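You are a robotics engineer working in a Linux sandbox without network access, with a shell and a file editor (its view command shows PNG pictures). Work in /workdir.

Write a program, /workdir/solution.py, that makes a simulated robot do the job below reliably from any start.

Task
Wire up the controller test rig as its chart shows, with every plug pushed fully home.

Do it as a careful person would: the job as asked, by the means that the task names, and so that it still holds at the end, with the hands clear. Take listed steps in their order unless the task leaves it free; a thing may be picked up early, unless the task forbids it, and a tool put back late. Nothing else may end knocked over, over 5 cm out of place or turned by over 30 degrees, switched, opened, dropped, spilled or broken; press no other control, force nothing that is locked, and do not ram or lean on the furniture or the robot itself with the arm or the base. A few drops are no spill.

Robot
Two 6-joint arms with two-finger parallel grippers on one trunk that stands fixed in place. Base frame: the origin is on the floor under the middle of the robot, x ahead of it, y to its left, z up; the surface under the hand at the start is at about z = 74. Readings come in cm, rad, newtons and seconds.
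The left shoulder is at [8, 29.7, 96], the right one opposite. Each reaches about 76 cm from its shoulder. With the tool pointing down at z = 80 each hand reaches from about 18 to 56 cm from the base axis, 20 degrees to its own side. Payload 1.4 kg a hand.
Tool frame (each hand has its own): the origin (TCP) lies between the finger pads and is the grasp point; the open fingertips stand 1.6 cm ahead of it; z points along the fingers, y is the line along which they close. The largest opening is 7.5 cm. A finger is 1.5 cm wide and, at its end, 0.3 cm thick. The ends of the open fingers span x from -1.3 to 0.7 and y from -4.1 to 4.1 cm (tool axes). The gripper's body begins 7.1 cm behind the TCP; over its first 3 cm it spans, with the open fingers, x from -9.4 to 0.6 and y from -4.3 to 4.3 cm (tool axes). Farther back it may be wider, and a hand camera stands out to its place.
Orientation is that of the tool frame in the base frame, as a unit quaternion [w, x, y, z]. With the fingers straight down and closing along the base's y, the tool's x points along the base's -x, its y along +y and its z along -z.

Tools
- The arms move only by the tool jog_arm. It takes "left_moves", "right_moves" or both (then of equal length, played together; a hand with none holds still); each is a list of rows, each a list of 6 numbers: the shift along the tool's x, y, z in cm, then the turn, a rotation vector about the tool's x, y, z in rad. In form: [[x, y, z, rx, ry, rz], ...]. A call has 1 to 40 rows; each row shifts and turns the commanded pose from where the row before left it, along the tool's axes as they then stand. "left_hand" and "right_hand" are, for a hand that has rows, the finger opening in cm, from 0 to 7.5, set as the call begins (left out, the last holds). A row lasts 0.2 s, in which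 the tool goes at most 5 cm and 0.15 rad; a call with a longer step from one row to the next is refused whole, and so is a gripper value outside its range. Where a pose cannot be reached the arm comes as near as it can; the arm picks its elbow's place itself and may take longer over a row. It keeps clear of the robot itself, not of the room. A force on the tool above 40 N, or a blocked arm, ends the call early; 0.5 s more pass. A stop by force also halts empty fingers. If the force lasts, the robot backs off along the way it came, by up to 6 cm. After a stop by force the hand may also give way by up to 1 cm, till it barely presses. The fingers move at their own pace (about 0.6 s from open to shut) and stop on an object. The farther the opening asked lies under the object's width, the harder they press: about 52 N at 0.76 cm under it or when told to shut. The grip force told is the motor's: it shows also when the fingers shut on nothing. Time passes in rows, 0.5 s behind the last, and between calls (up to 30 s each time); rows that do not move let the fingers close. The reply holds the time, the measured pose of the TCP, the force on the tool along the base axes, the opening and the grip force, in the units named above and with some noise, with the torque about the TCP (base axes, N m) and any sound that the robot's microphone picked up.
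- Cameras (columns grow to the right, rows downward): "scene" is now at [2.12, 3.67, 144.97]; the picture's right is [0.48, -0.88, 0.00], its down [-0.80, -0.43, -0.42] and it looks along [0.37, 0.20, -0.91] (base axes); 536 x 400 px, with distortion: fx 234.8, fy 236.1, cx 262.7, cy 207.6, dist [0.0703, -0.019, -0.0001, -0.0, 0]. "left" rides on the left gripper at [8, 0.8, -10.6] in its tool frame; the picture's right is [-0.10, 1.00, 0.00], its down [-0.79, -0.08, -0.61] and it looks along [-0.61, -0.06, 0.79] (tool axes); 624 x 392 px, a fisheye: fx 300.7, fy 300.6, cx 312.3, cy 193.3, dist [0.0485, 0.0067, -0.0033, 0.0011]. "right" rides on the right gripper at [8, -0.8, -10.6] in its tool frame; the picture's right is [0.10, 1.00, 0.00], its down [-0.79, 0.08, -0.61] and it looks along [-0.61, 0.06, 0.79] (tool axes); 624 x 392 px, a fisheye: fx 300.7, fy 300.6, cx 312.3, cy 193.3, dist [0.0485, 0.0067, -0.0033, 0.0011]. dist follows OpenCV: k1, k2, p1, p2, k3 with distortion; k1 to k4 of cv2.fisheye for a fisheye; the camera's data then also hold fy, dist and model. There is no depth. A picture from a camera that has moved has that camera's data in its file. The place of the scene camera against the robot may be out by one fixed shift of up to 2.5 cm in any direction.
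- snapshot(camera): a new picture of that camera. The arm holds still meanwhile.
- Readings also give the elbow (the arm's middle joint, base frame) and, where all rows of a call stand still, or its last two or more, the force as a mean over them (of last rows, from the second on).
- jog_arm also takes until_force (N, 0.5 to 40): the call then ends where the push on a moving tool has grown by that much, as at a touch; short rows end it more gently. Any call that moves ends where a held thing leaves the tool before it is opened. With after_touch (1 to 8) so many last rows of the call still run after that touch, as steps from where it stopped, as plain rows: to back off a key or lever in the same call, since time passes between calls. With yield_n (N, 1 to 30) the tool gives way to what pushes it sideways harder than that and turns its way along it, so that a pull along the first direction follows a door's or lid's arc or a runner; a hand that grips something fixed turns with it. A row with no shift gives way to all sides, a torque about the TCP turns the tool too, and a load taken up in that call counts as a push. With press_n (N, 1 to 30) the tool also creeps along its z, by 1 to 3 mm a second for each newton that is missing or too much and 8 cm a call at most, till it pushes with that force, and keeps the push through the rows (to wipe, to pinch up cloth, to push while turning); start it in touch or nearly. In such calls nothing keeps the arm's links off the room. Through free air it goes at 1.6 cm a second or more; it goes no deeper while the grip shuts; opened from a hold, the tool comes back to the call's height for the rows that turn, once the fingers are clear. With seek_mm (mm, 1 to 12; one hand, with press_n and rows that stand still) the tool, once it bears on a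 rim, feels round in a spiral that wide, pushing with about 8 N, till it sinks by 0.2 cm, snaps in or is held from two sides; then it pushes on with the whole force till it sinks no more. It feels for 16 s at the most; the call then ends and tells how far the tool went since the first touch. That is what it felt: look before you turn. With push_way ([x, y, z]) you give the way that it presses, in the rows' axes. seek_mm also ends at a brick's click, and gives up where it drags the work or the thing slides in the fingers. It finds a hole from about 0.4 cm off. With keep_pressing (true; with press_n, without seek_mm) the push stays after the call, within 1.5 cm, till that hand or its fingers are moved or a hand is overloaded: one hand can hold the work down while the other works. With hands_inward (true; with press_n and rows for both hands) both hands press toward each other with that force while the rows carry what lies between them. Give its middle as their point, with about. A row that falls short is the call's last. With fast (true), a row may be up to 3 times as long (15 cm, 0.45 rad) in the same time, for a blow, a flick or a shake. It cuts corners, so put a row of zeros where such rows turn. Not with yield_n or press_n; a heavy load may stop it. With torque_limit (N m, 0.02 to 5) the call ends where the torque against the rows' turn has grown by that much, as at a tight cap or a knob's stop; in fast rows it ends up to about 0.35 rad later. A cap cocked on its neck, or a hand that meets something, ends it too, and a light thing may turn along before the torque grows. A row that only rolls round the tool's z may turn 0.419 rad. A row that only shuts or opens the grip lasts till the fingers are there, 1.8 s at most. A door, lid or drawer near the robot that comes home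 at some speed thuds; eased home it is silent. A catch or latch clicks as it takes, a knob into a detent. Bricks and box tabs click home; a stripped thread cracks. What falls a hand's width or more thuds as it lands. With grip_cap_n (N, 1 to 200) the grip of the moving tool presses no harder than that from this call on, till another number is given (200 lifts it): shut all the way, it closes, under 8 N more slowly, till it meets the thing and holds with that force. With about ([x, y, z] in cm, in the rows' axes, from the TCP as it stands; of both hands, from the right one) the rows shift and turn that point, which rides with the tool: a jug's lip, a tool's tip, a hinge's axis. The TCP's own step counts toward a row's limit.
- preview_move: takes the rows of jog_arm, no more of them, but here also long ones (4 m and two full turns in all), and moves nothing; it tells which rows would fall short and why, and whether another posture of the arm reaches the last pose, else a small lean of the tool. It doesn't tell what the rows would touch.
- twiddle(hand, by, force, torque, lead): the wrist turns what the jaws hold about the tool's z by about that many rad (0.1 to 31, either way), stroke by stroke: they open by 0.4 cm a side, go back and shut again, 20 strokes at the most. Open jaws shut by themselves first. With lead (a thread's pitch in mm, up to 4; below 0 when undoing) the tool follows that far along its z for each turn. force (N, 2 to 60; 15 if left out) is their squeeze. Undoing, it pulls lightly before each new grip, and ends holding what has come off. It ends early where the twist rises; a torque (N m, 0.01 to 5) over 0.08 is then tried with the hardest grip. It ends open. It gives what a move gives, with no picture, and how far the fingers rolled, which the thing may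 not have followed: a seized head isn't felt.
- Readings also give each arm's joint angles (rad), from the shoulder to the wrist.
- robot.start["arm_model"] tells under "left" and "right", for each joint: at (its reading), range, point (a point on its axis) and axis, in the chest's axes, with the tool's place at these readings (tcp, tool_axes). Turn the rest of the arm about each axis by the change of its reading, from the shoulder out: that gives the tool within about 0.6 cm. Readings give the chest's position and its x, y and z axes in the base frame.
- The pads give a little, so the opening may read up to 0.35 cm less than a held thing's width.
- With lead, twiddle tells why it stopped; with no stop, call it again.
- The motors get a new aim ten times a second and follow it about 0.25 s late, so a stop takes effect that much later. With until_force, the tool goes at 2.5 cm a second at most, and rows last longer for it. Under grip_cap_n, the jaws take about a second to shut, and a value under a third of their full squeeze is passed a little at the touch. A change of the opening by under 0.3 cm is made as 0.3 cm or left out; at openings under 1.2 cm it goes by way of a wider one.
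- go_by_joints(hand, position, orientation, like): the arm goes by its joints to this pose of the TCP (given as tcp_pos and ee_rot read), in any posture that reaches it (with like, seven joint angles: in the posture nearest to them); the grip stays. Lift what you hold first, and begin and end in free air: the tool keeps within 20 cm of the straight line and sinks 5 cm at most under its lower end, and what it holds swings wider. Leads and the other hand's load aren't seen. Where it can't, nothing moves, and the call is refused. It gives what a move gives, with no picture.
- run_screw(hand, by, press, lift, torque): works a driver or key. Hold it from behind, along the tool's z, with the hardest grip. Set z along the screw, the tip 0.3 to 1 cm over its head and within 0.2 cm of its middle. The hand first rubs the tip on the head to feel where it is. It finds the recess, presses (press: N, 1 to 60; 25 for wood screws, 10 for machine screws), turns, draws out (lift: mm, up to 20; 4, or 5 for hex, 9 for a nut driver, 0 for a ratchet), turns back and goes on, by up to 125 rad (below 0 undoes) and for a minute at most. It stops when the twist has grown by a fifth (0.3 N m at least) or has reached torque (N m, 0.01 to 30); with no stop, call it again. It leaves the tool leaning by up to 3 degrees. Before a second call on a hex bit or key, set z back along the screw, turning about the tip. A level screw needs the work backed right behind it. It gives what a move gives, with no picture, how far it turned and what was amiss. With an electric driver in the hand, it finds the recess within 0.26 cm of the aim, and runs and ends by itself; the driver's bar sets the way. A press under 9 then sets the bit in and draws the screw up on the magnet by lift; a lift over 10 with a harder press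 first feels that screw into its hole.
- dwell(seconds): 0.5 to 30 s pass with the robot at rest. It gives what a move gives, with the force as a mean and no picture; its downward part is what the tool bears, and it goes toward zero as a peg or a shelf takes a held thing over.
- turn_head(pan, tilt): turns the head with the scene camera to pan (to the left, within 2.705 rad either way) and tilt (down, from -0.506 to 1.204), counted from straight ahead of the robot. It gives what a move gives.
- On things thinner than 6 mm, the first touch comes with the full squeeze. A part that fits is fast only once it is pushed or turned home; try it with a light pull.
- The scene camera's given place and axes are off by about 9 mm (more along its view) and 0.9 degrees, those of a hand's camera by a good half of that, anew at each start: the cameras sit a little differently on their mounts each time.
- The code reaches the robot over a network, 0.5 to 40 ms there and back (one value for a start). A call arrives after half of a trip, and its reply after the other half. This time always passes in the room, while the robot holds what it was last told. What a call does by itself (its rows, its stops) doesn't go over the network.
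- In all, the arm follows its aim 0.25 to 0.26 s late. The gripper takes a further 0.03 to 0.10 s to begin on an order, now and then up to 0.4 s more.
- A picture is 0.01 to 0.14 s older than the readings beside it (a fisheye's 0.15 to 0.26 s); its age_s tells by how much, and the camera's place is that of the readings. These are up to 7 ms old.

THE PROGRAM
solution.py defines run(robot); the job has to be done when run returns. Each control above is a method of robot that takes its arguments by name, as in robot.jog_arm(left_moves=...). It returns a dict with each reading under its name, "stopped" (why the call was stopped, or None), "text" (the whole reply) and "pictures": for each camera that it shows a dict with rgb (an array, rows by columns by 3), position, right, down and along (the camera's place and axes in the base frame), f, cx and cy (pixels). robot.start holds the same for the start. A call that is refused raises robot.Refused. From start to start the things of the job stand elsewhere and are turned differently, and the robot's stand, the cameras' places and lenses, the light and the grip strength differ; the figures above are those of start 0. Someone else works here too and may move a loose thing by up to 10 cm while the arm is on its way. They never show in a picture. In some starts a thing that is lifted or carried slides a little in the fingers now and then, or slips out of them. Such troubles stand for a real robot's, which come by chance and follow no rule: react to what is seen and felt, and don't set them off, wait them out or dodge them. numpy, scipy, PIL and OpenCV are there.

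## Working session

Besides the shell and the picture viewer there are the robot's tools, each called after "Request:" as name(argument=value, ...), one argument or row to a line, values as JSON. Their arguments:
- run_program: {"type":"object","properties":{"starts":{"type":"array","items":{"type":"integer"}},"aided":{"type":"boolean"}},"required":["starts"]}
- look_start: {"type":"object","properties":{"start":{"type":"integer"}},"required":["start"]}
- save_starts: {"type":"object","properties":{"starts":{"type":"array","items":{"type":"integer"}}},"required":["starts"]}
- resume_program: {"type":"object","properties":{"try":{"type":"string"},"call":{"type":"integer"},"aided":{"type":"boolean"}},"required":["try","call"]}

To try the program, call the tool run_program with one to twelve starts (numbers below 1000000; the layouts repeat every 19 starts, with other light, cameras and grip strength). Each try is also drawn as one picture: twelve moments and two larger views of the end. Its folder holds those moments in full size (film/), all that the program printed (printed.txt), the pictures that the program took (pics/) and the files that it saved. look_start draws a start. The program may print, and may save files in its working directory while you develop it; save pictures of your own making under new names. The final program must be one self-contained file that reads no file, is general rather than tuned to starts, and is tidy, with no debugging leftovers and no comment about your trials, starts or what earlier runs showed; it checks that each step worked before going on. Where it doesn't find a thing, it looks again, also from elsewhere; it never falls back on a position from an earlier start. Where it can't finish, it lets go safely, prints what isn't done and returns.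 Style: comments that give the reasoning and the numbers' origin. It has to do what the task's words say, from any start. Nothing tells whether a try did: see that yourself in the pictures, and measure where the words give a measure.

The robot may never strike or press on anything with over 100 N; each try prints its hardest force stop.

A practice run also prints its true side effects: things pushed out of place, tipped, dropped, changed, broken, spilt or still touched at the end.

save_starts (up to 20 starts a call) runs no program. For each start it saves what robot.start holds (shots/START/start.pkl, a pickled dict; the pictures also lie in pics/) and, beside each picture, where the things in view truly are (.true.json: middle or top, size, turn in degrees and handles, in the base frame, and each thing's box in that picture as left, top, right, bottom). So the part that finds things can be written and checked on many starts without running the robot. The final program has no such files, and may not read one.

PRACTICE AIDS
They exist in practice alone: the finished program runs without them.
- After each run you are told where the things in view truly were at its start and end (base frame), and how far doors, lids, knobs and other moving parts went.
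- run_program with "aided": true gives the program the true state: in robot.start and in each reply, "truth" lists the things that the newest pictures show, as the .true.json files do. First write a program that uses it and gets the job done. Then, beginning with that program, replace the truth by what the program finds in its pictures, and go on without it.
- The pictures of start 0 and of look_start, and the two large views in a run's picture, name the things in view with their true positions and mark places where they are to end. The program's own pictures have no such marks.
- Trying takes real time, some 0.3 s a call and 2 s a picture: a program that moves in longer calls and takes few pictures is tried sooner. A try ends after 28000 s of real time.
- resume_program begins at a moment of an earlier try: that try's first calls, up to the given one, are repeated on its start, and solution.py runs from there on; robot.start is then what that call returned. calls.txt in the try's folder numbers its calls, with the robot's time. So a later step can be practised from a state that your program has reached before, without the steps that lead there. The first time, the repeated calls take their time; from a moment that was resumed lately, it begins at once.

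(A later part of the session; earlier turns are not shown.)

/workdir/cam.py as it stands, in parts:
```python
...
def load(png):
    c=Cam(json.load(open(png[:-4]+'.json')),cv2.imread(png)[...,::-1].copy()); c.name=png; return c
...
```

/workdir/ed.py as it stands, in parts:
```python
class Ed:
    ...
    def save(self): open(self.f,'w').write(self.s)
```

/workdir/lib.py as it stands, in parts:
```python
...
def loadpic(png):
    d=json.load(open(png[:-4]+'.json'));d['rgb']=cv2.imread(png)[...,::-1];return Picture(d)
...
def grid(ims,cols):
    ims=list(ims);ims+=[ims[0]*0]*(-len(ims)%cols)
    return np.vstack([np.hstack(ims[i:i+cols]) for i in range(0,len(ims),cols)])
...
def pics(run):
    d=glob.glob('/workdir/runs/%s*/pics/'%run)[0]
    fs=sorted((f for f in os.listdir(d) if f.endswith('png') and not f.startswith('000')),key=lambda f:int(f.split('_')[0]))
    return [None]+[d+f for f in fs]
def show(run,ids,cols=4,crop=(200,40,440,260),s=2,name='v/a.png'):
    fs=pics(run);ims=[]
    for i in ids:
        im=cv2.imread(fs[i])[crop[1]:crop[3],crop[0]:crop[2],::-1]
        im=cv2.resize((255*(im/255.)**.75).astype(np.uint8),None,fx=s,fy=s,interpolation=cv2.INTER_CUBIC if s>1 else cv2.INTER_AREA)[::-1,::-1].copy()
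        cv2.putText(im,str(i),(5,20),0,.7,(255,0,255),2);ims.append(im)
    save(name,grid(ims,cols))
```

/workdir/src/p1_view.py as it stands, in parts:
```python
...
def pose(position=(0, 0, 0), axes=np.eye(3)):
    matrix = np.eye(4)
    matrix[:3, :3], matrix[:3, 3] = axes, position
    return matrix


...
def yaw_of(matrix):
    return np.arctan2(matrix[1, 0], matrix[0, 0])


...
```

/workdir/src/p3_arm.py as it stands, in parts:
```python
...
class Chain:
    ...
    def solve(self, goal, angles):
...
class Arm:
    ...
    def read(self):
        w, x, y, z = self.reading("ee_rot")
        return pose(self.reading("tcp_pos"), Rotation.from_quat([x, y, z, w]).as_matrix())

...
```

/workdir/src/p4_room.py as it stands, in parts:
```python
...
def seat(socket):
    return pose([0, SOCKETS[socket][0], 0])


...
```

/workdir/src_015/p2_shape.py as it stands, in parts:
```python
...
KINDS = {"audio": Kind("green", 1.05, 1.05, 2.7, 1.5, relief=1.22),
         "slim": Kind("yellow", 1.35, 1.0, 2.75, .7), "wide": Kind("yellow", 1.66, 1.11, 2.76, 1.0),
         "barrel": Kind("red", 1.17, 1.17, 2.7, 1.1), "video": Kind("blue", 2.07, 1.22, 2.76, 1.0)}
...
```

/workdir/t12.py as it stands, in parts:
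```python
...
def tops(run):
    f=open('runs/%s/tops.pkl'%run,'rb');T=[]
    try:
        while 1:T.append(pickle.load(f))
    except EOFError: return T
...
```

View /workdir/v/a.png

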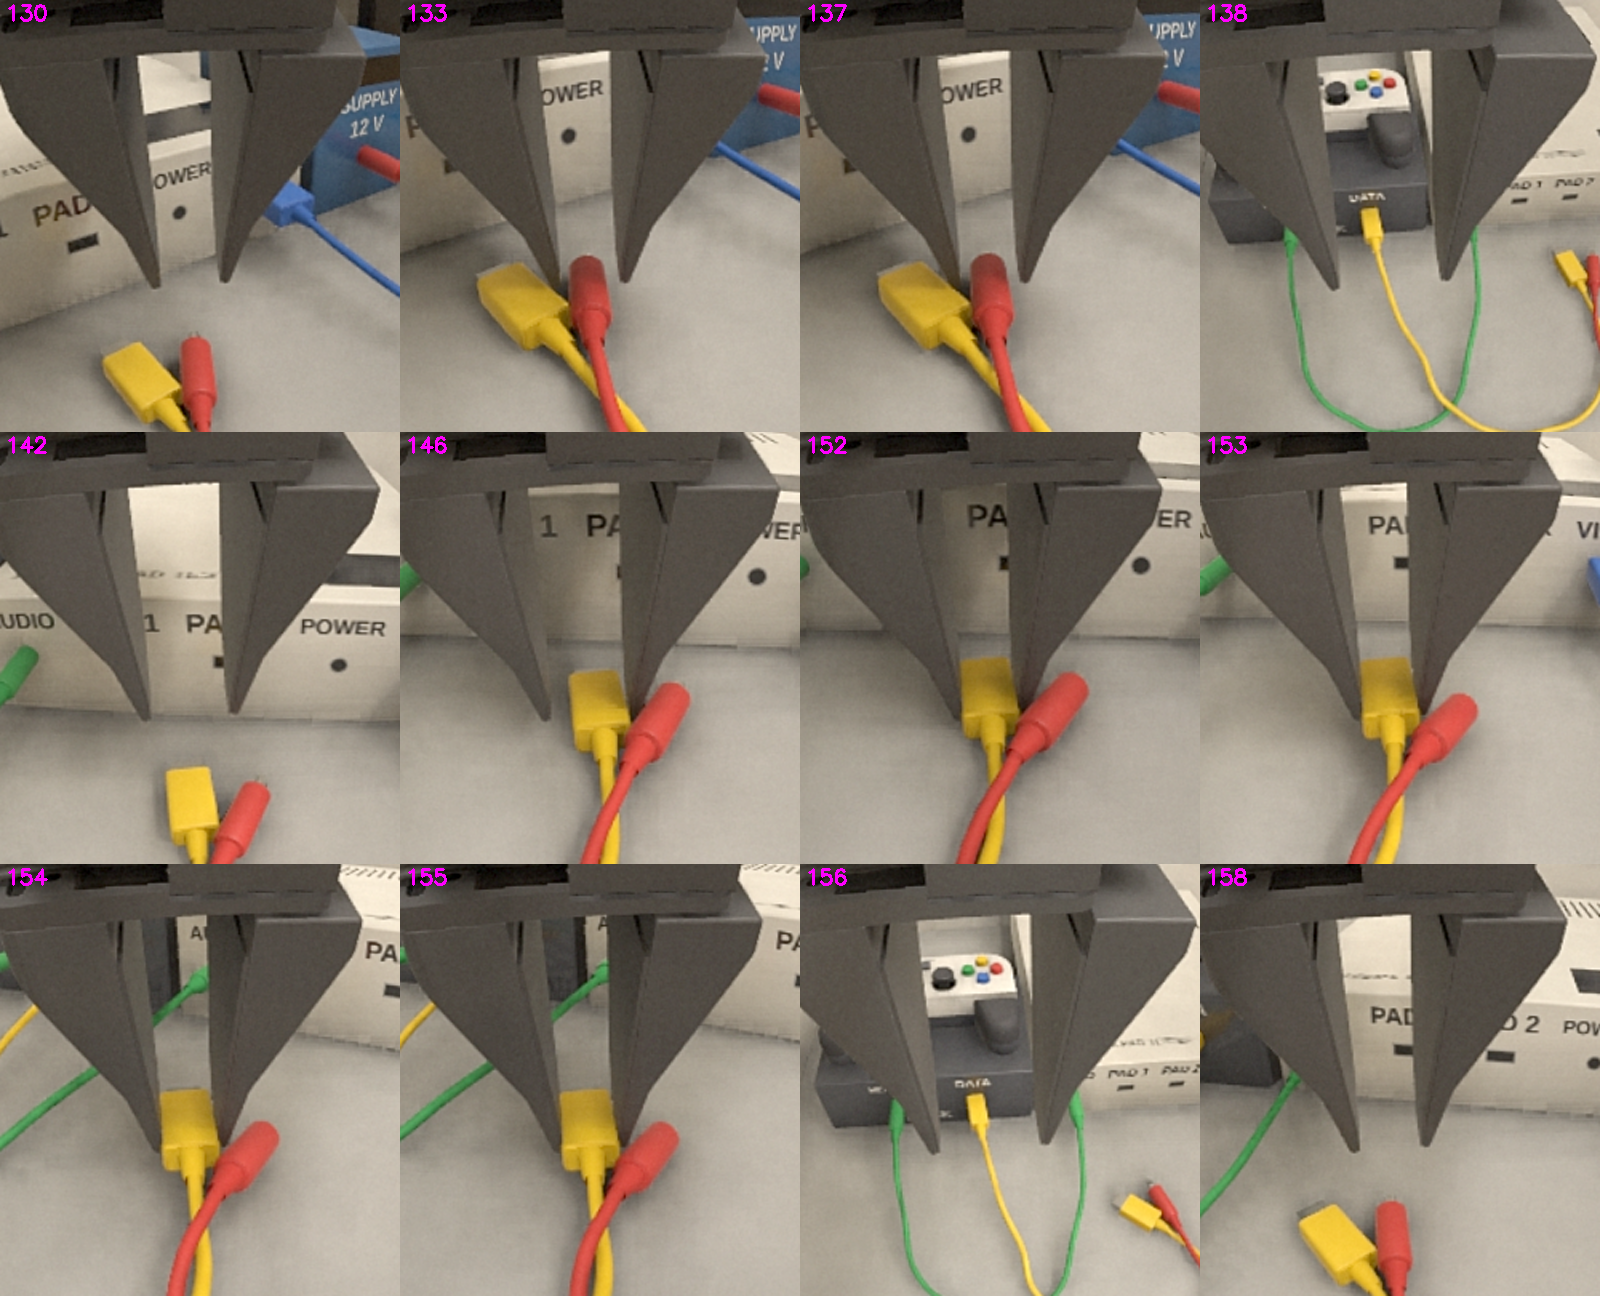

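```bash
cd /workdir && cat t12.py; cat > t13.py <<'EOF'
from lib import *
def tops_all(f):
    out=[]
    with open(f,'rb') as h:
        while True:
            try: out.append(pickle.load(h))
            except EOFError: return out
def samples():
  S=[]
  for f in sorted(glob.glob('runs/0*/tops.pkl')):
    T=tops_all(f)
    for k,(a,b) in enumerate(zip(T,T[1:])):
        if a['chosen'] is None: continue
        n,A,_=a['plugs'][a['chosen']];col=KINDS[n].colour
        mates=[p for i,p in enumerate(a['plugs']) if i!=a['chosen'] and KINDS[p[0]].colour==col]
        if len(mates)!=1: continue
        B=mates[0][1];after=[p[1] for p in b['plugs'] if KINDS[p[0]].colour==col]
        new=b['home']-a['home']
        if a['spot'] is None and len(new)==1 and len(after)==1: A1,B1=seat(list(new)[0]),after[0];kind='in'
        elif a['spot'] is not None and len(after)==2:
            after.sort(key=lambda w:np.linalg.norm(w[:2,3]-a['spot'][:2,3]));A1,B1=after;kind='park'
            if np.linalg.norm(A1[:2,3]-a['spot'][:2,3])>2: continue
        else: continue
        S.append((f.split('/')[1],k,n,kind,A,A1,B,B1,a['spot']))
  return S
if __name__=='__main__':
  P=lambda w:'(%5.1f %5.1f %+4.0f)'%(*w[:2,3],np.degrees(yaw_of(w)))
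  for r,k,n,kind,A,A1,B,B1,s in samples(): print(r,k,n[:4],kind[:2],P(A),P(A1),'mate',P(B),'d %5.1f %5.1f %+4.0f'%(*(B1-B)[:2,3],np.degrees(yaw_of(B1)-yaw_of(B))))
EOF
python t13.py
```

```text
from lib import *
def tops(run):
    f=open('runs/%s/tops.pkl'%run,'rb');T=[]
    try:
        while 1:T.append(pickle.load(f))
    except EOFError: return T
def plugs_of(run,i):
    t=tops(run)[i];fs=pics(run);ps=[];n=len(t['pics'])
    for k in (0,1):
        f=fs[t['n']-n+1+k];d=json.load(open(f[:-4]+'.json'));d['rgb']=cv2.imread(f)[...,::-1];p=Picture(d,t['mats'][k]);p.pose,p.tool,p.marks=t['pics'][k];ps.append(p)
    return [Plug(n,w,ps,s) for n,w,s in t['plugs']],ps,t
if __name__=='__main__':
  ims=[]
  for run,i in (('017_start1',0),('017_start1',6),('017_start1',10),('017_start2',0),('017_start2',9),('015_start5',8),('015_start0',5)):
    P,ps,t=plugs_of(run,i)
    for pl in P:
        c=cords_near(pl);g=Grip(40,1.9);g.measure(pl,c)
        X,Y=np.meshgrid(3-np.arange(180)/20,4-np.arange(160)/20,indexing='ij');F=pose([*pl.pose[:2,3],0],heading(yaw_of(pl.pose)))
        p=min(ps,key=lambda p:abs(p.pose[1,3]-pl.pose[1,3]))
        im=np.clip(p.sample(p.rgb,place(F,np.stack([X,Y,0*X+MAT+.6],-1)))*140/p.level,0,255).astype(np.uint8).copy()
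        for x,y,z in c: im[min(179,int((3-x)*20+.5)),min(159,int((4-y)*20+.5))]=255 if z>MAT+1.3 else 0
        cv2.putText(im,'%.1f %d %.1f'%(g.room,g.straddles,g.shed),(2,12),0,.45,(255,0,255),1);ims.append(im)
  save('v/a.png',grid(ims,10))
015_start0 0 barr in ( -6.3  -2.0   -6) (  0.0 -16.6   +0) mate ( -5.1   7.1   -8) d   0.1   0.7  +39
015_start0 2 audi in (-11.5  25.4  +18) (  0.0  23.5   +0) mate ( -8.7  16.6  +17) d   1.8  -2.1  -32
015_start0 4 vide in (-12.4 -24.1   -3) (  0.0 -24.9   +0) mate (-12.3 -14.8   -1) d   0.3   0.4  +16
015_start0 5 slim pa (-10.9  12.0  +15) ( -9.6  14.7  +24) mate ( -8.0  -7.0  -25) d  -0.1  -0.1   -3
015_start0 6 slim in ( -9.6  14.7  +24) (  0.0  17.2   +0) mate ( -8.2  -7.1  -28) d  -1.8  -1.7  -33
015_start3 0 audi in ( -5.2  21.5   +5) (  0.0   9.2   +0) mate ( -6.0  30.7   +5) d  -0.3   0.3  +39
015_start5 0 barr in ( -6.2   1.0   +9) (  0.0  -4.6   +0) mate ( -4.6  -7.9   +9) d   0.2  -0.1  +11
015_start5 1 vide in ( -6.8 -23.3  -12) (  0.0 -24.9   +0) mate ( -4.9 -14.3  -11) d   0.2   0.2  +14
015_start5 2 wide in ( -8.7   5.6  +20) (  0.0   0.0   +0) mate (-11.1  15.2  +23) d   0.2   0.5  +11
015_start5 4 audi in (-12.6   7.6  -41) (  0.0   9.2   +0) mate ( -5.7  23.5   -1) d   0.2   0.4  +24
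015_start8 0 audi in ( -4.0  22.2  +14) (  0.0   9.2   +0) mate ( -6.1  31.2  +14) d  -0.4   0.2  +32
015_start8 1 slim in ( -3.0  13.0  -16) (  0.0  17.2   +0) mate ( -5.7   4.2  -17) d   0.0   0.0   +0
015_start8 2 vide in ( -6.2 -26.8   +4) (  0.0 -24.9   +0) mate ( -7.3 -17.5   +7) d   0.0  -0.0   -1
015_start8 3 barr in ( -7.8  -5.0  -17) (  0.0  -4.6   +0) mate (-10.5 -13.7  -17) d   0.4  -0.9   -8
017_start0 0 vide in (-12.4 -24.1   -3) (  0.0 -24.9   +0) mate (-12.3 -14.8   -1) d   0.6   1.4  +36
017_start0 2 barr in ( -5.1   7.0   -8) (  0.0  -4.6   +0) mate ( -6.3  -2.0   -5) d   0.7  -0.6  +34
017_start0 3 audi in ( -8.7  16.5  +17) (  0.0   9.2   +0) mate (-11.5  25.3  +18) d   0.1   0.6  +26
017_start0 4 slim in (-11.0  12.0  +11) (  0.0  17.2   +0) mate ( -9.5   2.8  +26) d   2.1  -2.4  -34
017_start1 0 barr pa ( -8.8  -7.7  +26) ( -8.4  -5.5  +18) mate (-12.9   0.5  +26) d   0.1  -0.1  -15
017_start1 1 vide in (-12.7 -16.9  +12) (  0.0  -9.2   +0) mate (-10.9 -25.8  +12) d   0.3  -1.1  -56
017_start1 2 audi in (-11.7  17.7  +11) (  0.0  23.5   +0) mate ( -9.6   8.7   +6) d   1.7  -1.6  -26
017_start1 3 slim in (-10.2  13.5   -4) (  0.0  17.2   +0) mate ( -9.1   4.3   +2) d   0.3  -0.5  -29
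017_start1 4 barr in (-12.8   0.4  +11) (  0.0  -4.6   +0) mate ( -8.4  -5.5  +17) d   1.8  -1.2   +4
017_start2 0 audi pa ( -7.2  16.9  +35) ( -6.8  21.0  +21) mate (-12.3  24.9  +38) d   0.3   0.1  -29
017_start2 1 audi in (-12.0  24.9   +9) (  0.0  23.5   +0) mate ( -6.8  21.0  +21) d   1.5  -1.4   -3
017_start2 2 vide in ( -6.4 -27.3   +3) (  0.0 -24.9   +0) mate ( -7.2 -18.0   +5) d   0.0  -0.0   -2
017_start2 4 barr in ( -3.6  -3.7  -19) (  0.0  -4.6   +0) mate ( -6.7 -12.4  -19) d   0.2  -0.1  +12
017_start2 5 slim pa ( -4.6  10.2  -34) ( -4.3  15.2   -5) mate ( -9.8   2.5  -30) d   0.0  -0.0   +0
017_start2 7 slim in ( -4.3  15.2   -5) (  0.0  17.2   +0) mate ( -9.8   2.5  -29) d   0.0  -0.1   -4
017_start3 1 slim in (-11.4  11.6  +15) (  0.0  17.2   +0) mate ( -9.0   2.8  +17) d   0.5  -1.0  -51
017_start3 2 audi in ( -5.2  21.5   +5) (  0.0   9.2   +0) mate ( -6.0  30.7   +6) d  -0.3   0.2  +38
017_start3 4 vide in (-11.9 -15.3  +33) (  0.0  -9.2   +0) mate ( -7.3 -23.3  +32) d   1.0  -1.1  -56
017_start3 5 barr in ( -5.0 -14.4   -2) (  0.0 -16.6   +0) mate ( -5.1  -5.2   +2) d   0.3   0.3   +7
020_start0 0 vide in (-12.4 -24.1   -3) (  0.0 -24.9   +0) mate (-12.3 -14.8   -1) d   0.7   1.4  +36
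020_start0 2 barr in ( -5.1   7.0   -8) (  0.0  -4.6   +0) mate ( -6.3  -2.0   -6) d   0.5  -0.4  +34
020_start0 3 audi in ( -8.7  16.5  +17) (  0.0   9.2   +0) mate (-11.4  25.3  +17) d  -0.0   0.6  +27
020_start0 4 slim in (-11.0  11.9   +8) (  0.0  17.2   +0) mate ( -9.8   2.9  +24) d   1.8  -2.6  -37
020_start16 0 audi pa ( -9.8  16.9  -32) ( -6.6  11.6  -31) mate ( -5.0  24.7  -31) d   0.7   0.4  +16
020_start16 1 slim in (-12.2  11.1  +24) (  0.0  17.2   +0) mate ( -8.4   2.7  +24) d   1.6  -2.2  -36
020_start16 2 audi in ( -4.3  25.0  -15) (  0.0  23.5   +0) mate ( -6.6  11.6  -31) d  -0.0   0.2  +12
020_start16 3 barr in (-11.3 -12.1  -33) (  0.0 -16.6   +0) mate ( -9.2  -2.6  -46) d   3.7   0.3  +21
020_start16 4 vide in (-11.1 -20.2  +21) (  0.0  -9.2   +0) mate ( -7.6 -28.7  +22) d   0.3  -0.8  -65
020_start3 0 slim in (-11.4  11.5  +15) (  0.0  17.2   +0) mate ( -9.0   2.8  +17) d   0.4  -1.0  -49
020_start3 2 audi in ( -5.2  21.5   +5) (  0.0   9.2   +0) mate ( -6.0  30.7   +6) d  -0.3   0.2  +38
020_start3 4 vide in ( -7.0 -23.3  +29) (  0.0 -24.9   +0) mate (-11.9 -15.3  +32) d   0.0  -0.0   -1
020_start3 6 barr in ( -5.1 -14.2   -5) (  0.0 -16.6   +0) mate ( -5.1  -5.2   +2) d   0.1   0.2   +8
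020_start4 0 audi in ( -8.9   9.0  +35) (  0.0   9.2   +0) mate (-14.3  16.5  +36) d   0.8   3.1  +12
020_start4 2 wide in ( -3.0  -7.7  +14) (  0.0   0.0   +0) mate ( -5.3   1.2  +13) d  -0.3  -0.1  -16
020_start4 3 vide in ( -5.3 -27.2  +21) (  0.0 -24.9   +0) mate ( -8.5 -18.6  +20) d   0.1   0.1   -8
020_start4 5 barr pa ( -8.6 -11.5  +15) ( -8.5 -16.3   -6) mate (-11.5  -3.1  +15) d   0.1   0.0   -1
020_start4 6 barr in ( -8.5 -16.3   -6) (  0.0 -16.6   +0) mate (-11.4  -3.1  +13) d   0.3   1.3  +19
020_start5 0 barr pa ( -4.6  -7.9  +10) ( -4.5  -4.4  +24) mate ( -6.2   1.1   +9) d  -0.0   0.1   +0
020_start5 1 vide in ( -6.8 -23.3  -12) (  0.0 -24.9   +0) mate ( -4.9 -14.3  -11) d   0.2   0.3  +16
020_start5 3 audi in (-10.2  19.3  -13) (  0.0  23.5   +0) mate (-12.7   9.1  -18) d  -1.4  -2.6  -18
020_start5 4 barr in ( -6.2   1.0   +9) (  0.0  -4.6   +0) mate ( -4.5  -4.4  +24) d   0.3  -0.0  +18
020_start5 5 wide in ( -8.7   5.3  +14) (  0.0   0.0   +0) mate (-11.1  15.2  +23) d   0.6   1.0  +17
020_start7 0 audi in (-15.8   9.0  -35) (  0.0   9.2   +0) mate (-10.5  16.6  -35) d   3.2   2.3  +49
020_start7 2 slim in ( -6.1   2.0  -15) (  0.0  17.2   +0) mate ( -8.4  -6.8  -12) d   0.1  -0.1  -35
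020_start7 3 vide in (-11.8 -29.5  -18) (  0.0 -24.9   +0) mate ( -9.2 -20.6  -15) d   0.3   0.3   +8
020_start7 4 barr in ( -7.8  -1.9   +7) (  0.0  -4.6   +0) mate ( -6.3 -11.0   +9) d   0.4  -0.4   -5
```

```bash
cd /workdir && cat > t14.py <<'EOF'
from t13 import *
# a lead as a chain: plug (shoulder, +1.3, +2.6, relief end), 17 links of cord, plug
LINKS=np.r_[1.3,1.3,1.2,np.full(17,2.0),1.2,1.3,1.3]
OWN=np.r_[0,0,0,np.arange(1,18),18,18,18]
def chain(start,ang): return start+np.r_[0,np.cumsum(LINKS*np.exp(1j*ang[OWN]))]
Dm=np.diff(np.eye(19),axis=0);K=Dm.T@(Dm/np.r_[1,np.full(16,2.),1][:,None])
M=np.tril(np.ones((24,23)),-1);S=np.eye(19)[OWN]
def relax(start,ang,anchors,drag,its=6,eps=.02,pin=False):
    ang=ang.copy()
    for k in range(its):
        steps=LINKS*np.exp(1j*ang[OWN]);miss=start+M@steps-anchors
        J=(M*(1j*steps))@S
        w=drag/np.sqrt(abs(miss)**2+eps**2) if k and not pin else drag/.3
        H=K+(J.conj().T@(J*w[:,None])).real;g=K@ang+(J.conj().T@(w*miss)).real
        ang[1:]-=np.clip(np.linalg.solve(H[1:,1:],g[1:]),-.5,.5)
    return ang
z=lambda w:w[0,3]+1j*w[1,3]
def laid(A,B):
    a0=yaw_of(A)+np.pi;a1=yaw_of(B)+(2*np.pi if A[1,3]>B[1,3] else 0)
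    ang=np.linspace(a0,a1,19);anch=np.zeros(24,complex);anch[-4:]=z(B)-np.array([3.8,2.6,1.3,0])*np.exp(1j*yaw_of(B))
    drag=np.r_[np.zeros(20),np.ones(4)]
    for g in (.001,.01,1): ang=relax(z(A),ang,anch,drag*g,5,pin=True)
    return ang
def sim(A,A1,B,par,kind,n=8,its=6):
    muc,mup,air,sp=par
    ang=laid(A,B);pts=chain(z(A),ang);run=np.r_[0,np.cumsum(LINKS)]
    drag=muc*np.clip((run-air)/4,0,1);drag[-4:]=np.array([.0,sp,1-2*sp,sp])*mup;drag[-4]=muc
    y0,y1=yaw_of(A),yaw_of(A1);mid=z(A1)-(3.5 if kind=='in' else 0)
    way=[(z(A)+(mid-z(A))*t,y0+(y1-y0)*t) for t in np.arange(1,n+1)/n]+([(z(A1)-1.75,0),(z(A1),0)] if kind=='in' else [])
    for p,y in way:
        ang[0]=y+np.pi;ang=relax(p,ang,pts,drag,its);pts=chain(p,ang)
    return pts,(ang[-1]+np.pi)%(2*np.pi)-np.pi
if __name__=='__main__':
  Sm=[s for s in samples() if not (s[0]=='020_start16' and s[1]==3) and not (s[0],s[1])==('015_start5',4)]
  def res(lp,**k):
    R=[]
    for r,i,n,kind,A,A1,B,B1,s in Sm:
        pts,yaw=sim(A,A1,B,[np.exp(lp[0]),np.exp(lp[1]),lp[2],lp[3]],kind,**k);d=pts[-1]-z(B1)
        R.append([d.real,d.imag,np.degrees(yaw-yaw_of(B1))/12])
    return np.array(R)
  from scipy.optimize import minimize
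  best=min(((np.abs(res([a,b,9,.3])).mean(),a,b) for a in (-9,-8,-7,-6) for b in (-5.5,-4.7,-4,-3.3)));print(best)
  t=time.time();r=minimize(lambda x:np.abs(res(x)).mean(),[best[1],best[2],9,.3],method='Nelder-Mead',options=dict(maxfev=80,initial_simplex=np.array([best[1],best[2],9,.3])+np.vstack([np.zeros(4),np.diag([.5,.4,4,.1])])));print(r.x,np.exp(r.x[:2]),r.fun,(time.time()-t)/80/len(Sm))
  R=res(r.x);print('rms',np.sqrt((R**2).mean(0))*[1,1,12],'median',np.median(abs(R),0)*[1,1,12])
  for s,e in zip(Sm,R):
      if abs(e).max()>1.2: print(s[:4],e*[1,1,12])
  for n,its in ((4,6),(4,4),(3,8),(8,12)): R=res(r.x,n=n,its=its);print(n,its,np.sqrt((R**2).mean(0))*[1,1,12])
EOF
OMP_NUM_THREADS=1 python t14.py
```

```text
(np.float64(0.9417475529220931), -9, -4)
[-9.47 -4.15 39.09 -0.1 ] [0.   0.02] 0.8323214582747192 0.00282778426490981
rms [ 0.74  0.6  21.99] median [ 0.26  0.28 17.98]
('015_start0', 2, 'audio', 'in') [-1.37 -0.07 21.1 ]
('015_start0', 5, 'slim', 'park') [ 0.28  0.52 29.53]
('015_start0', 6, 'slim', 'in') [ 1.63  1.35 20.53]
('015_start3', 0, 'audio', 'in') [  0.2    0.35 -16.38]
('015_start5', 0, 'barrel', 'in') [ 0.01 -0.32 24.71]
('015_start8', 0, 'audio', 'in') [  0.25   0.27 -16.49]
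('015_start8', 1, 'slim', 'in') [ 0.09 -0.06 19.84]
('015_start8', 2, 'video', 'in') [  0.19   0.78 -19.93]
('015_start8', 3, 'barrel', 'in') [-0.3  -0.17 18.89]
('017_start0', 0, 'video', 'in') [ -0.65   0.14 -17.96]
('017_start0', 2, 'barrel', 'in') [-0.41  0.07 53.1 ]
('017_start0', 3, 'audio', 'in') [ -0.19   0.03 -17.32]
('017_start0', 4, 'slim', 'in') [-1.97  1.19 -7.72]
('017_start1', 0, 'barrel', 'park') [ -0.07   0.01 -28.5 ]
('017_start1', 1, 'video', 'in') [-0.41 -0.04 17.17]
('017_start1', 2, 'audio', 'in') [-1.73  0.3   2.05]
('017_start1', 3, 'slim', 'in') [-0.29 -0.21 16.85]
('017_start2', 0, 'audio', 'park') [ -0.26  -0.13 -27.24]
('017_start2', 1, 'audio', 'in') [-1.02  0.35 19.85]
('017_start2', 2, 'video', 'in') [  0.2    0.83 -20.69]
('017_start2', 4, 'barrel', 'in') [-0.01 -0.08 23.77]
('017_start2', 5, 'slim', 'park') [ 0.1   0.19 32.15]
('017_start2', 7, 'slim', 'in') [ 0.09 -0.3  17.74]
('017_start3', 1, 'slim', 'in') [-0.41  0.03 19.49]
('017_start3', 2, 'audio', 'in') [  0.14   0.44 -16.08]
('017_start3', 4, 'video', 'in') [-0.7  -0.03 15.69]
('017_start3', 5, 'barrel', 'in') [ -0.17   0.04 -18.61]
('020_start0', 0, 'video', 'in') [ -0.7    0.12 -17.76]
('020_start0', 2, 'barrel', 'in') [-0.26 -0.08 54.51]
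('020_start0', 3, 'audio', 'in') [ -0.09  -0.01 -18.35]
('020_start0', 4, 'slim', 'in') [-1.72  1.44 -3.73]
('020_start16', 0, 'audio', 'park') [ -0.39  -0.01 -21.41]
('020_start16', 1, 'slim', 'in') [-1.41  1.09  0.2 ]
('020_start16', 2, 'audio', 'in') [ 0.21  0.16 24.53]
('020_start16', 4, 'video', 'in') [-0.26 -0.51 15.78]
('020_start3', 0, 'slim', 'in') [-0.37 -0.02 17.47]
('020_start3', 2, 'audio', 'in') [  0.17   0.44 -16.44]
('020_start3', 4, 'video', 'in') [  0.01   0.99 -18.01]
('020_start3', 6, 'barrel', 'in') [ -0.01   0.1  -19.33]
('020_start4', 0, 'audio', 'in') [ -1.17  -1.3  -23.33]
('020_start4', 2, 'wide', 'in') [  0.42   0.24 -53.53]
('020_start4', 3, 'video', 'in') [  0.12   0.77 -23.88]
('020_start4', 5, 'barrel', 'park') [ -0.02  -0.05 -27.62]
('020_start5', 0, 'barrel', 'park') [ -0.02  -0.19 -31.04]
('020_start5', 1, 'video', 'in') [ -0.09   0.21 -16.27]
('020_start5', 3, 'audio', 'in') [1.23 1.77 9.01]
('020_start5', 4, 'barrel', 'in') [-0.06 -0.56 24.24]
('020_start5', 5, 'wide', 'in') [ -0.61  -0.52 -18.26]
('020_start7', 0, 'audio', 'in') [ -2.47  -0.29 -11.94]
('020_start7', 3, 'video', 'in') [ 0.26  1.37 -5.72]
('020_start7', 4, 'barrel', 'in') [-0.11 -0.32 17.62]
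4 6 [ 0.78  0.7  22.57]
4 4 [ 0.77  0.67 21.89]
3 8 [ 0.79  0.73 22.82]
8 12 [ 0.76  0.68 22.49]
```

```bash
cd /workdir && cat > t15.py <<'EOF'
from t14 import *
Sm=[s for s in samples() if not (s[0]=='020_start16' and s[1]==3) and not (s[0],s[1])==('015_start5',4)]
def res(lp,**k):
    R=[]
    for r,i,n,kind,A,A1,B,B1,s in Sm:
        pts,yaw=sim(A,A1,B,[np.exp(lp[0]),np.exp(lp[1]),lp[2],lp[3]],kind,**k);d=pts[-1]-z(B1)
        R.append([d.real,d.imag,np.degrees(yaw-yaw_of(B1))/12])
    return np.array(R)
for sp in (.3,.5):
 for a in (-9,-7.5,-6.5,-5.5,-4.5):
  print(sp,a,[round(np.abs(res([a,b,9,sp],its=12)).mean(),2) for b in (-4,-3.5,-3,-2.5,-2,-1.5,-1)])
EOF
OMP_NUM_THREADS=1 python t15.py
```

```text
0.3 -9 [np.float64(0.93), np.float64(1.04), np.float64(1.27), np.float64(1.28), np.float64(1.18), np.float64(1.06), np.float64(1.06)]
0.3 -7.5 [np.float64(0.96), np.float64(1.13), np.float64(1.24), np.float64(1.23), np.float64(1.15), np.float64(1.08), np.float64(1.07)]
0.3 -6.5 [np.float64(0.99), np.float64(1.12), np.float64(1.19), np.float64(1.2), np.float64(1.16), np.float64(1.12), np.float64(1.09)]
0.3 -5.5 [np.float64(1.08), np.float64(1.22), np.float64(1.26), np.float64(1.25), np.float64(1.2), np.float64(1.15), np.float64(1.11)]
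0.3 -4.5 [np.float64(1.24), np.float64(1.26), np.float64(1.25), np.float64(1.22), np.float64(1.18), np.float64(1.14), np.float64(1.11)]
0.5 -9 [np.float64(0.94), np.float64(1.0), np.float64(1.08), np.float64(1.14), np.float64(1.05), np.float64(1.05), np.float64(1.05)]
0.5 -7.5 [np.float64(0.95), np.float64(1.02), np.float64(1.08), np.float64(1.11), np.float64(1.07), np.float64(1.07), np.float64(1.06)]
0.5 -6.5 [np.float64(0.95), np.float64(1.02), np.float64(1.08), np.float64(1.12), np.float64(1.11), np.float64(1.09), np.float64(1.07)]
0.5 -5.5 [np.float64(1.05), np.float64(1.16), np.float64(1.19), np.float64(1.18), np.float64(1.15), np.float64(1.11), np.float64(1.08)]
0.5 -4.5 [np.float64(1.23), np.float64(1.24), np.float64(1.21), np.float64(1.18), np.float64(1.14), np.float64(1.11), np.float64(1.09)]
```

```bash
cd /workdir && cat > t15.py <<'EOF'
from t14 import *
import t14
Sm=[s for s in samples() if not (s[0]=='020_start16' and s[1]==3) and not (s[0],s[1])==('015_start5',4)]
ims=[]
for k in (0,2,4,11,15,19,45,48):
    r,i,n,kind,A,A1,B,B1,s=Sm[k];im=np.full((330,400,3),255,np.uint8)
    px=lambda p:(np.c_[200-(p.imag-A[1,3]),2-p.real]*[1,10]+np.c_[-(p.imag-A[1,3])*9,0*p.real]).astype(np.int32)
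    cv2.polylines(im,[px(chain(z(A),laid(A,B)))],False,(150,150,150),1)
    for b,c in ((-4.5,(255,0,0)),(-3,(0,160,0)),(-1.5,(0,0,255))):
        pts,yaw=sim(A,A1,B,[np.exp(-8),np.exp(b),9,.4],kind,its=12);cv2.polylines(im,[px(pts)],False,c,1)
    cv2.polylines(im,[px(z(B1)-np.array([0,3.8])*np.exp(1j*yaw_of(B1)))],False,(0,0,0),3);cv2.putText(im,r+' %d'%i,(3,320),0,.5,(0,0,0));ims.append(im)
save('v/a.png',grid(ims,4))
EOF
OMP_NUM_THREADS=1 python t15.py
```

```text
(no output)
```

View /workdir/v/a.png

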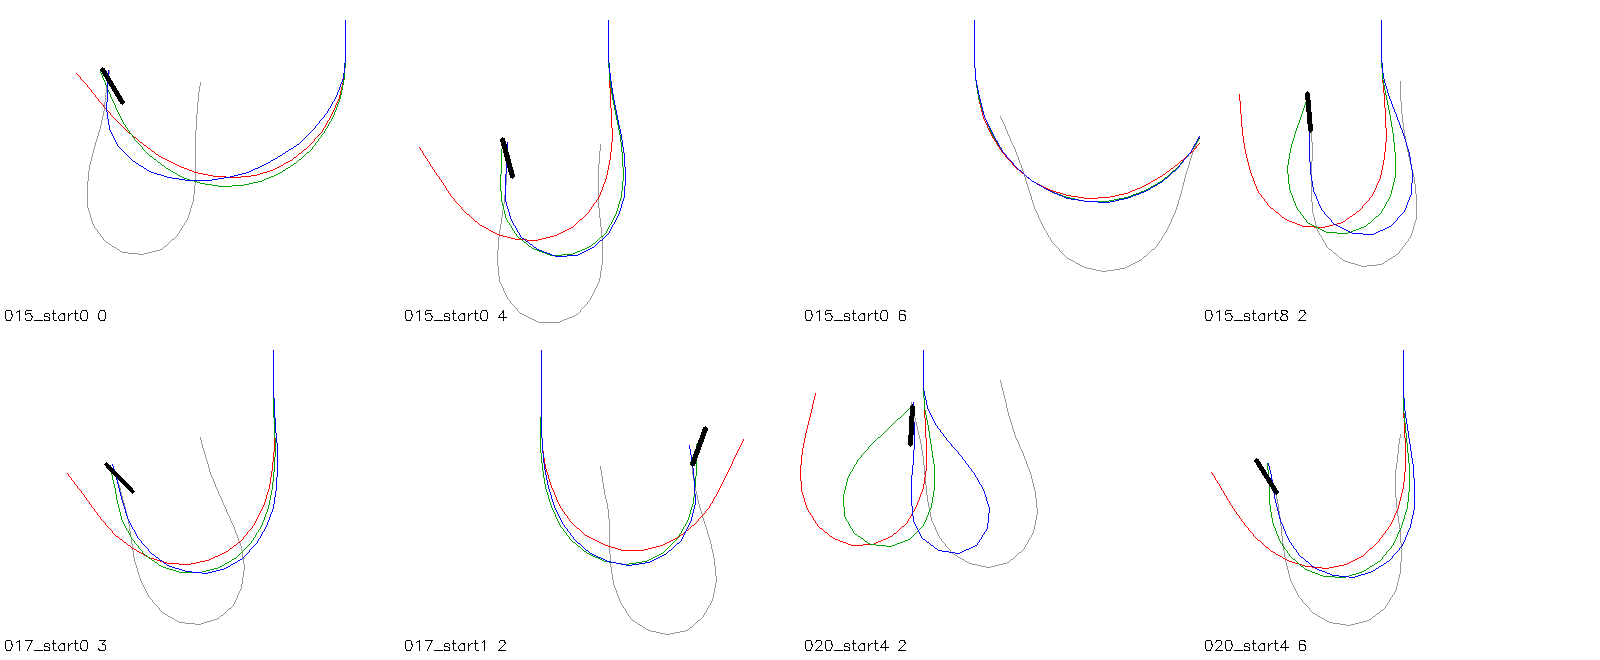

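```bash
cd /workdir && python - <<'EOF'
s=open('t14.py').read()
s=s.replace("def relax(start,ang,anchors,drag,its=6,eps=.02,pin=False):","REST=[np.zeros(19)];SG=[1]\ndef relax(start,ang,anchors,drag,its=6,eps=.02,pin=False):")
s=s.replace("g=K@ang+","g=K@(ang-SG[0]*REST[0])+")
s=s.replace("def laid(A,B):\n    a0=yaw_of(A)+np.pi;a1=yaw_of(B)+(2*np.pi if A[1,3]>B[1,3] else 0)","def laid(A,B):\n    SG[0]=1 if A[1,3]<B[1,3] else -1\n    a0=yaw_of(A)+np.pi;a1=yaw_of(B)+(2*np.pi if A[1,3]>B[1,3] else 0)")
open('t14.py','w').write(s)
EOF
cat > t15.py <<'EOF'
from t14 import *
import t14
Sm=[s for s in samples() if not (s[0]=='020_start16' and s[1]==3) and not (s[0],s[1])==('015_start5',4)]
def res(lp,**k):
    R=[]
    for r,i,n,kind,A,A1,B,B1,s in Sm:
        pts,yaw=sim(A,A1,B,[np.exp(lp[0]),np.exp(lp[1]),lp[2],lp[3]],kind,**k);d=pts[-1]-z(B1)
        R.append([d.real,d.imag,np.degrees(yaw-yaw_of(B1))/12])
    return np.array(R)
U=laid(pose([0,0,0]),pose([0,9.2,0]));U=U-U[0];print(np.degrees(U))
s=np.r_[0,np.arange(1,34,2),34];V=-np.pi*np.clip((s-9.75)/14.5,0,1)
if __name__=='__main__':
 for name,rest in (('elastica',U),('legs',V),('half',V*.6)):
  REST[0]=rest
  for a in (-9,-7.5,-6.5):
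    print(name,a,[float(round(np.abs(res([a,b,9,.4],its=10)).mean(),2)) for b in (-5.5,-5,-4.5,-4,-3.5,-3,-2.5)])
EOF
OMP_NUM_THREADS=1 python t15.py
```

```text
[   0.      4.14    7.77    6.79    1.19   -9.07  -23.92  -43.03  -65.55  -90.   -114.46 -137.   -156.13 -171.02 -181.31 -186.94 -187.95 -184.35 -180.23]
elastica -9 [1.2, 0.82, 0.59, 0.57, 0.55, 0.54, 0.58]
elastica -7.5 [0.95, 0.63, 0.49, 0.5, 0.52, 0.56, 0.62]
elastica -6.5 [0.83, 0.55, 0.47, 0.53, 0.59, 0.66, 0.75]
legs -9 [1.29, 0.92, 0.65, 0.58, 0.56, 0.54, 0.59]
legs -7.5 [1.04, 0.74, 0.52, 0.5, 0.52, 0.56, 0.62]
legs -6.5 [0.94, 0.63, 0.47, 0.51, 0.58, 0.64, 0.74]
half -9 [2.54, 1.27, 0.63, 0.58, 0.64, 0.69, 0.74]
half -7.5 [2.44, 1.16, 0.61, 0.62, 0.67, 0.72, 0.78]
half -6.5 [2.04, 1.06, 0.63, 0.66, 0.73, 0.81, 0.9]
```

```bash
cd /workdir && cat > t16.py <<'EOF'
from t15 import *
from scipy.optimize import minimize
def f(x,**k):
    REST[0]=V*x[4];return res(x,its=k.pop('its',10),**k)
x0=np.array([-6.5,-4.5,9,.4,1])
r=minimize(lambda x:np.abs(f(x)).mean() if .05<x[3]<=.5 else 9,x0,method='Nelder-Mead',options=dict(maxfev=170,initial_simplex=x0+np.vstack([np.zeros(5),np.diag([.5,.3,5,.08,.1])])));print(r.x,np.exp(r.x[:2])*1000,r.fun)
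R=f(r.x);print('rms',np.sqrt((R**2).mean(0))*[1,1,12],'median',np.median(abs(R),0)*[1,1,12])
for s,e in zip(Sm,R):
    if abs(e).max()>1.3: print(s[:4],e*[1,1,12])
for n,its in ((4,6),(4,10),(2,10),(8,20)): R=f(r.x,n=n,its=its);print(n,its,np.sqrt((R**2).mean(0))*[1,1,12])
print('null',np.sqrt(np.mean([[*(s[7]-s[6])[:2,3],np.degrees(yaw_of(s[7])-yaw_of(s[6]))] for s in Sm]**np.array(2),0)))
EOF
OMP_NUM_THREADS=1 python t16.py
```

```text
[   0.      4.14    7.77    6.79    1.19   -9.07  -23.92  -43.03  -65.55  -90.   -114.46 -137.   -156.13 -171.02 -181.31 -186.94 -187.95 -184.35 -180.23]
[-6.63 -4.19  4.    0.48  1.17] [ 1.32 15.12] 0.42177185878049633
rms [0.56 0.63 9.24] median [0.16 0.23 2.87]
('015_start0', 0, 'barrel', 'in') [-0.39 -0.18 16.45]
('015_start0', 4, 'video', 'in') [ 0.34  1.55 20.46]
('015_start0', 6, 'slim', 'in') [1.42 1.72 6.16]
('017_start0', 4, 'slim', 'in') [ -1.59   0.31 -26.85]
('017_start1', 0, 'barrel', 'park') [-0.1   0.14 16.24]
('017_start1', 2, 'audio', 'in') [ -1.57   0.05 -16.19]
('017_start2', 0, 'audio', 'park') [-0.28 -0.12 27.5 ]
('017_start2', 1, 'audio', 'in') [-0.38  1.51 14.23]
('020_start0', 4, 'slim', 'in') [ -1.36   0.53 -23.08]
('020_start16', 1, 'slim', 'in') [ -1.04   0.3  -18.52]
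('020_start4', 0, 'audio', 'in') [-0.53 -1.85 -3.63]
('020_start5', 3, 'audio', 'in') [  1.18   1.49 -11.25]
('020_start7', 3, 'video', 'in') [1.96 1.03 1.56]
4 6 [0.54 0.63 9.16]
4 10 [0.56 0.63 9.25]
2 10 [0.57 0.64 9.3 ]
8 20 [0.57 0.63 9.23]
null [ 0.86  1.08 27.63]
```

```bash
cd /workdir && awk '$1>=425 && $1<=480 && $2=="r"' runs/020_start7/log.txt | grep -E " (held|watch|push|jog|RESULT) " | cut -c1-170; grep -h " RESULT " runs/017*/log.txt runs/020*/log.txt | awk '{f="";for(i=5;i<=NF;i++){if($i ~ /^\[/)break; f=$i}; print f, ($0 ~ /snap/)}' | sort | uniq -c
```

```text
431 r #122 watch 13 0.66 sh [ -5.99 -11.38  -2.61] rot [-0.17  0.04  4.77] c [-1.9   0.02 -0.52]
431 r #122 held [-1.9   0.02 -0.52]
433 r #123 watch 15 0.73 sh [ -6.   -11.33  -0.36] rot [-0.18  0.87  5.  ] c [-1.9   0.02 -0.53]
434 r #124 watch 13 0.74 sh [ -3.95 -16.38  -0.14] rot [-0.61 -0.85 -0.64] c [-1.91  0.01 -0.49]
438 r #125 watch 11 0.72 sh [ -2.22 -16.51   0.3 ] rot [ 0.25 -1.61  0.16] c [-1.92  0.01 -0.48]
442 r #126 watch 10 0.71 sh [ -1.56 -16.59   0.16] rot [ 0.05 -0.44  0.09] c [-1.92  0.01 -0.48]
445 r #127 watch 10 0.62 sh [ -1.54 -16.56   0.09] rot [ 0.14 -0.43 -0.16] c [-1.93  0.01 -0.48]
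449 r #128 watch 10 0.69 sh [ -0.91 -16.4    0.13] rot [-0.27  0.41  0.08] c [-1.92  0.01 -0.48]
452 r #129 watch 10 0.63 sh [ -0.79 -16.57  -0.05] rot [ 0.64 -5.6  -0.28] c [-2.    0.01 -0.48]
452 r #129 push 2.5  [ 0.3  -0.02  0.06] trim [ 0.   -0.24 -0.19] [-5.   0.3  2.6] None
455 r #130 watch 9 0.79 sh [ -0.74 -16.58   0.02] rot [ 0.57 -1.5   0.  ] c [-2.01  0.02 -0.47]
455 r #130 push 3  [ 0.36 -0.02  0.05] trim [0. 0. 0.] [-6.2 -2.6  0.2] None
459 r #131 watch 9 0.76 sh [ -0.62 -16.59   0.04] rot [-0.4  -0.46 -0.25] c [-2.02  0.01 -0.47]
459 r #131 push 7  [ 0.48 -0.03  0.05] trim [0. 0. 0.] [-8.2 -1.9  2.1] None
462 r #132 watch 9 0.75 sh [ -0.41 -16.58   0.04] rot [-0.13 -0.18 -0.32] c [-2.02  0.01 -0.47]
462 r #132 push 12  [ 0.69 -0.03  0.04] trim [0. 0. 0.] [-13.   -1.1   2.7] None
466 r #133 watch 9 0.69 sh [ -0.23 -16.58   0.04] rot [-0.17 -0.09 -0.23] c [-2.01  0.01 -0.47]
466 r #133 push 16  [ 0.87 -0.02  0.04] trim [0. 0. 0.] [-17.2   1.7   1.9] None
469 r #134 watch 9 0.64 sh [ -0.23 -16.58   0.05] rot [-0.26 -0.06 -0.12] c [-2.01  0.01 -0.47]
469 r #134 push 19  [ 0.87 -0.02  0.05] trim [0. 0. 0.] [-21.5   0.8   1.8] None
472 r #135 watch 9 0.68 sh [ -0.24 -16.59   0.05] rot [-0.32  0.11 -0.17] c [-2.01  0.01 -0.47]
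472 r #135 push 22  [ 0.86 -0.03  0.04] trim [0. 0. 0.] [-30.4  -3.   -0.8] None
475 r #136 watch 9 0.71 sh [ -0.2  -16.57   0.05] rot [-0.2  -0.26  0.15] c [-2.01  0.01 -0.47]
475 r #136 push 25  [ 0.9  -0.    0.05] trim [0. 0. 0.] [-30.4   1.1   4.2] None
477 r #136 jog 11 None stopped in row 4 (right hand): the force on the tool passed its limit at 40 N (the readings are from after the stop); the commanded pose is now the
477 r #137 watch 9 0.67 sh [ -0.24 -16.58   0.05] rot [-0.32  0.35 -0.13] c [-2.01  0.01 -0.47]
477 r #137 push 28  [ 0.86 -0.03  0.05] trim [0. 0. 0.] [-6.9 -0.6  4.6] stopped in row 4 (right hand): the force on the tool passed its limit at 40 N (the readings are f
478 r #137 RESULT 12 V  28 [-0.24 -0.02  0.05] [-5.1  0.8  4.6]
      1 12 0
      4 12 1
     21 16 1
     46 19 1
      7 22 1
      2 25 1
      7 28 0
```

```bash
cd /workdir && python -c "
from lib import *
fs=pics('020_start7')
for i in range(122,138):
    p=loadpic(fs[i]);a=p.read[:3,2];print(i,round(np.degrees(np.arctan2(a[0],-a[2]))-37.7,1),end='; ')
show('020_start7',[122,125,128,129, 130,133,136,137],cols=4,crop=(255,120,385,250),s=3)"
```

```text
122 37.3; 123 37.4; 124 37.6; 125 37.2; 126 35.8; 127 35.5; 128 34.7; 129 35.6; 130 30.0; 131 28.7; 132 28.7; 133 29.1; 134 29.2; 135 29.3; 136 29.7; 137 28.3; 
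```

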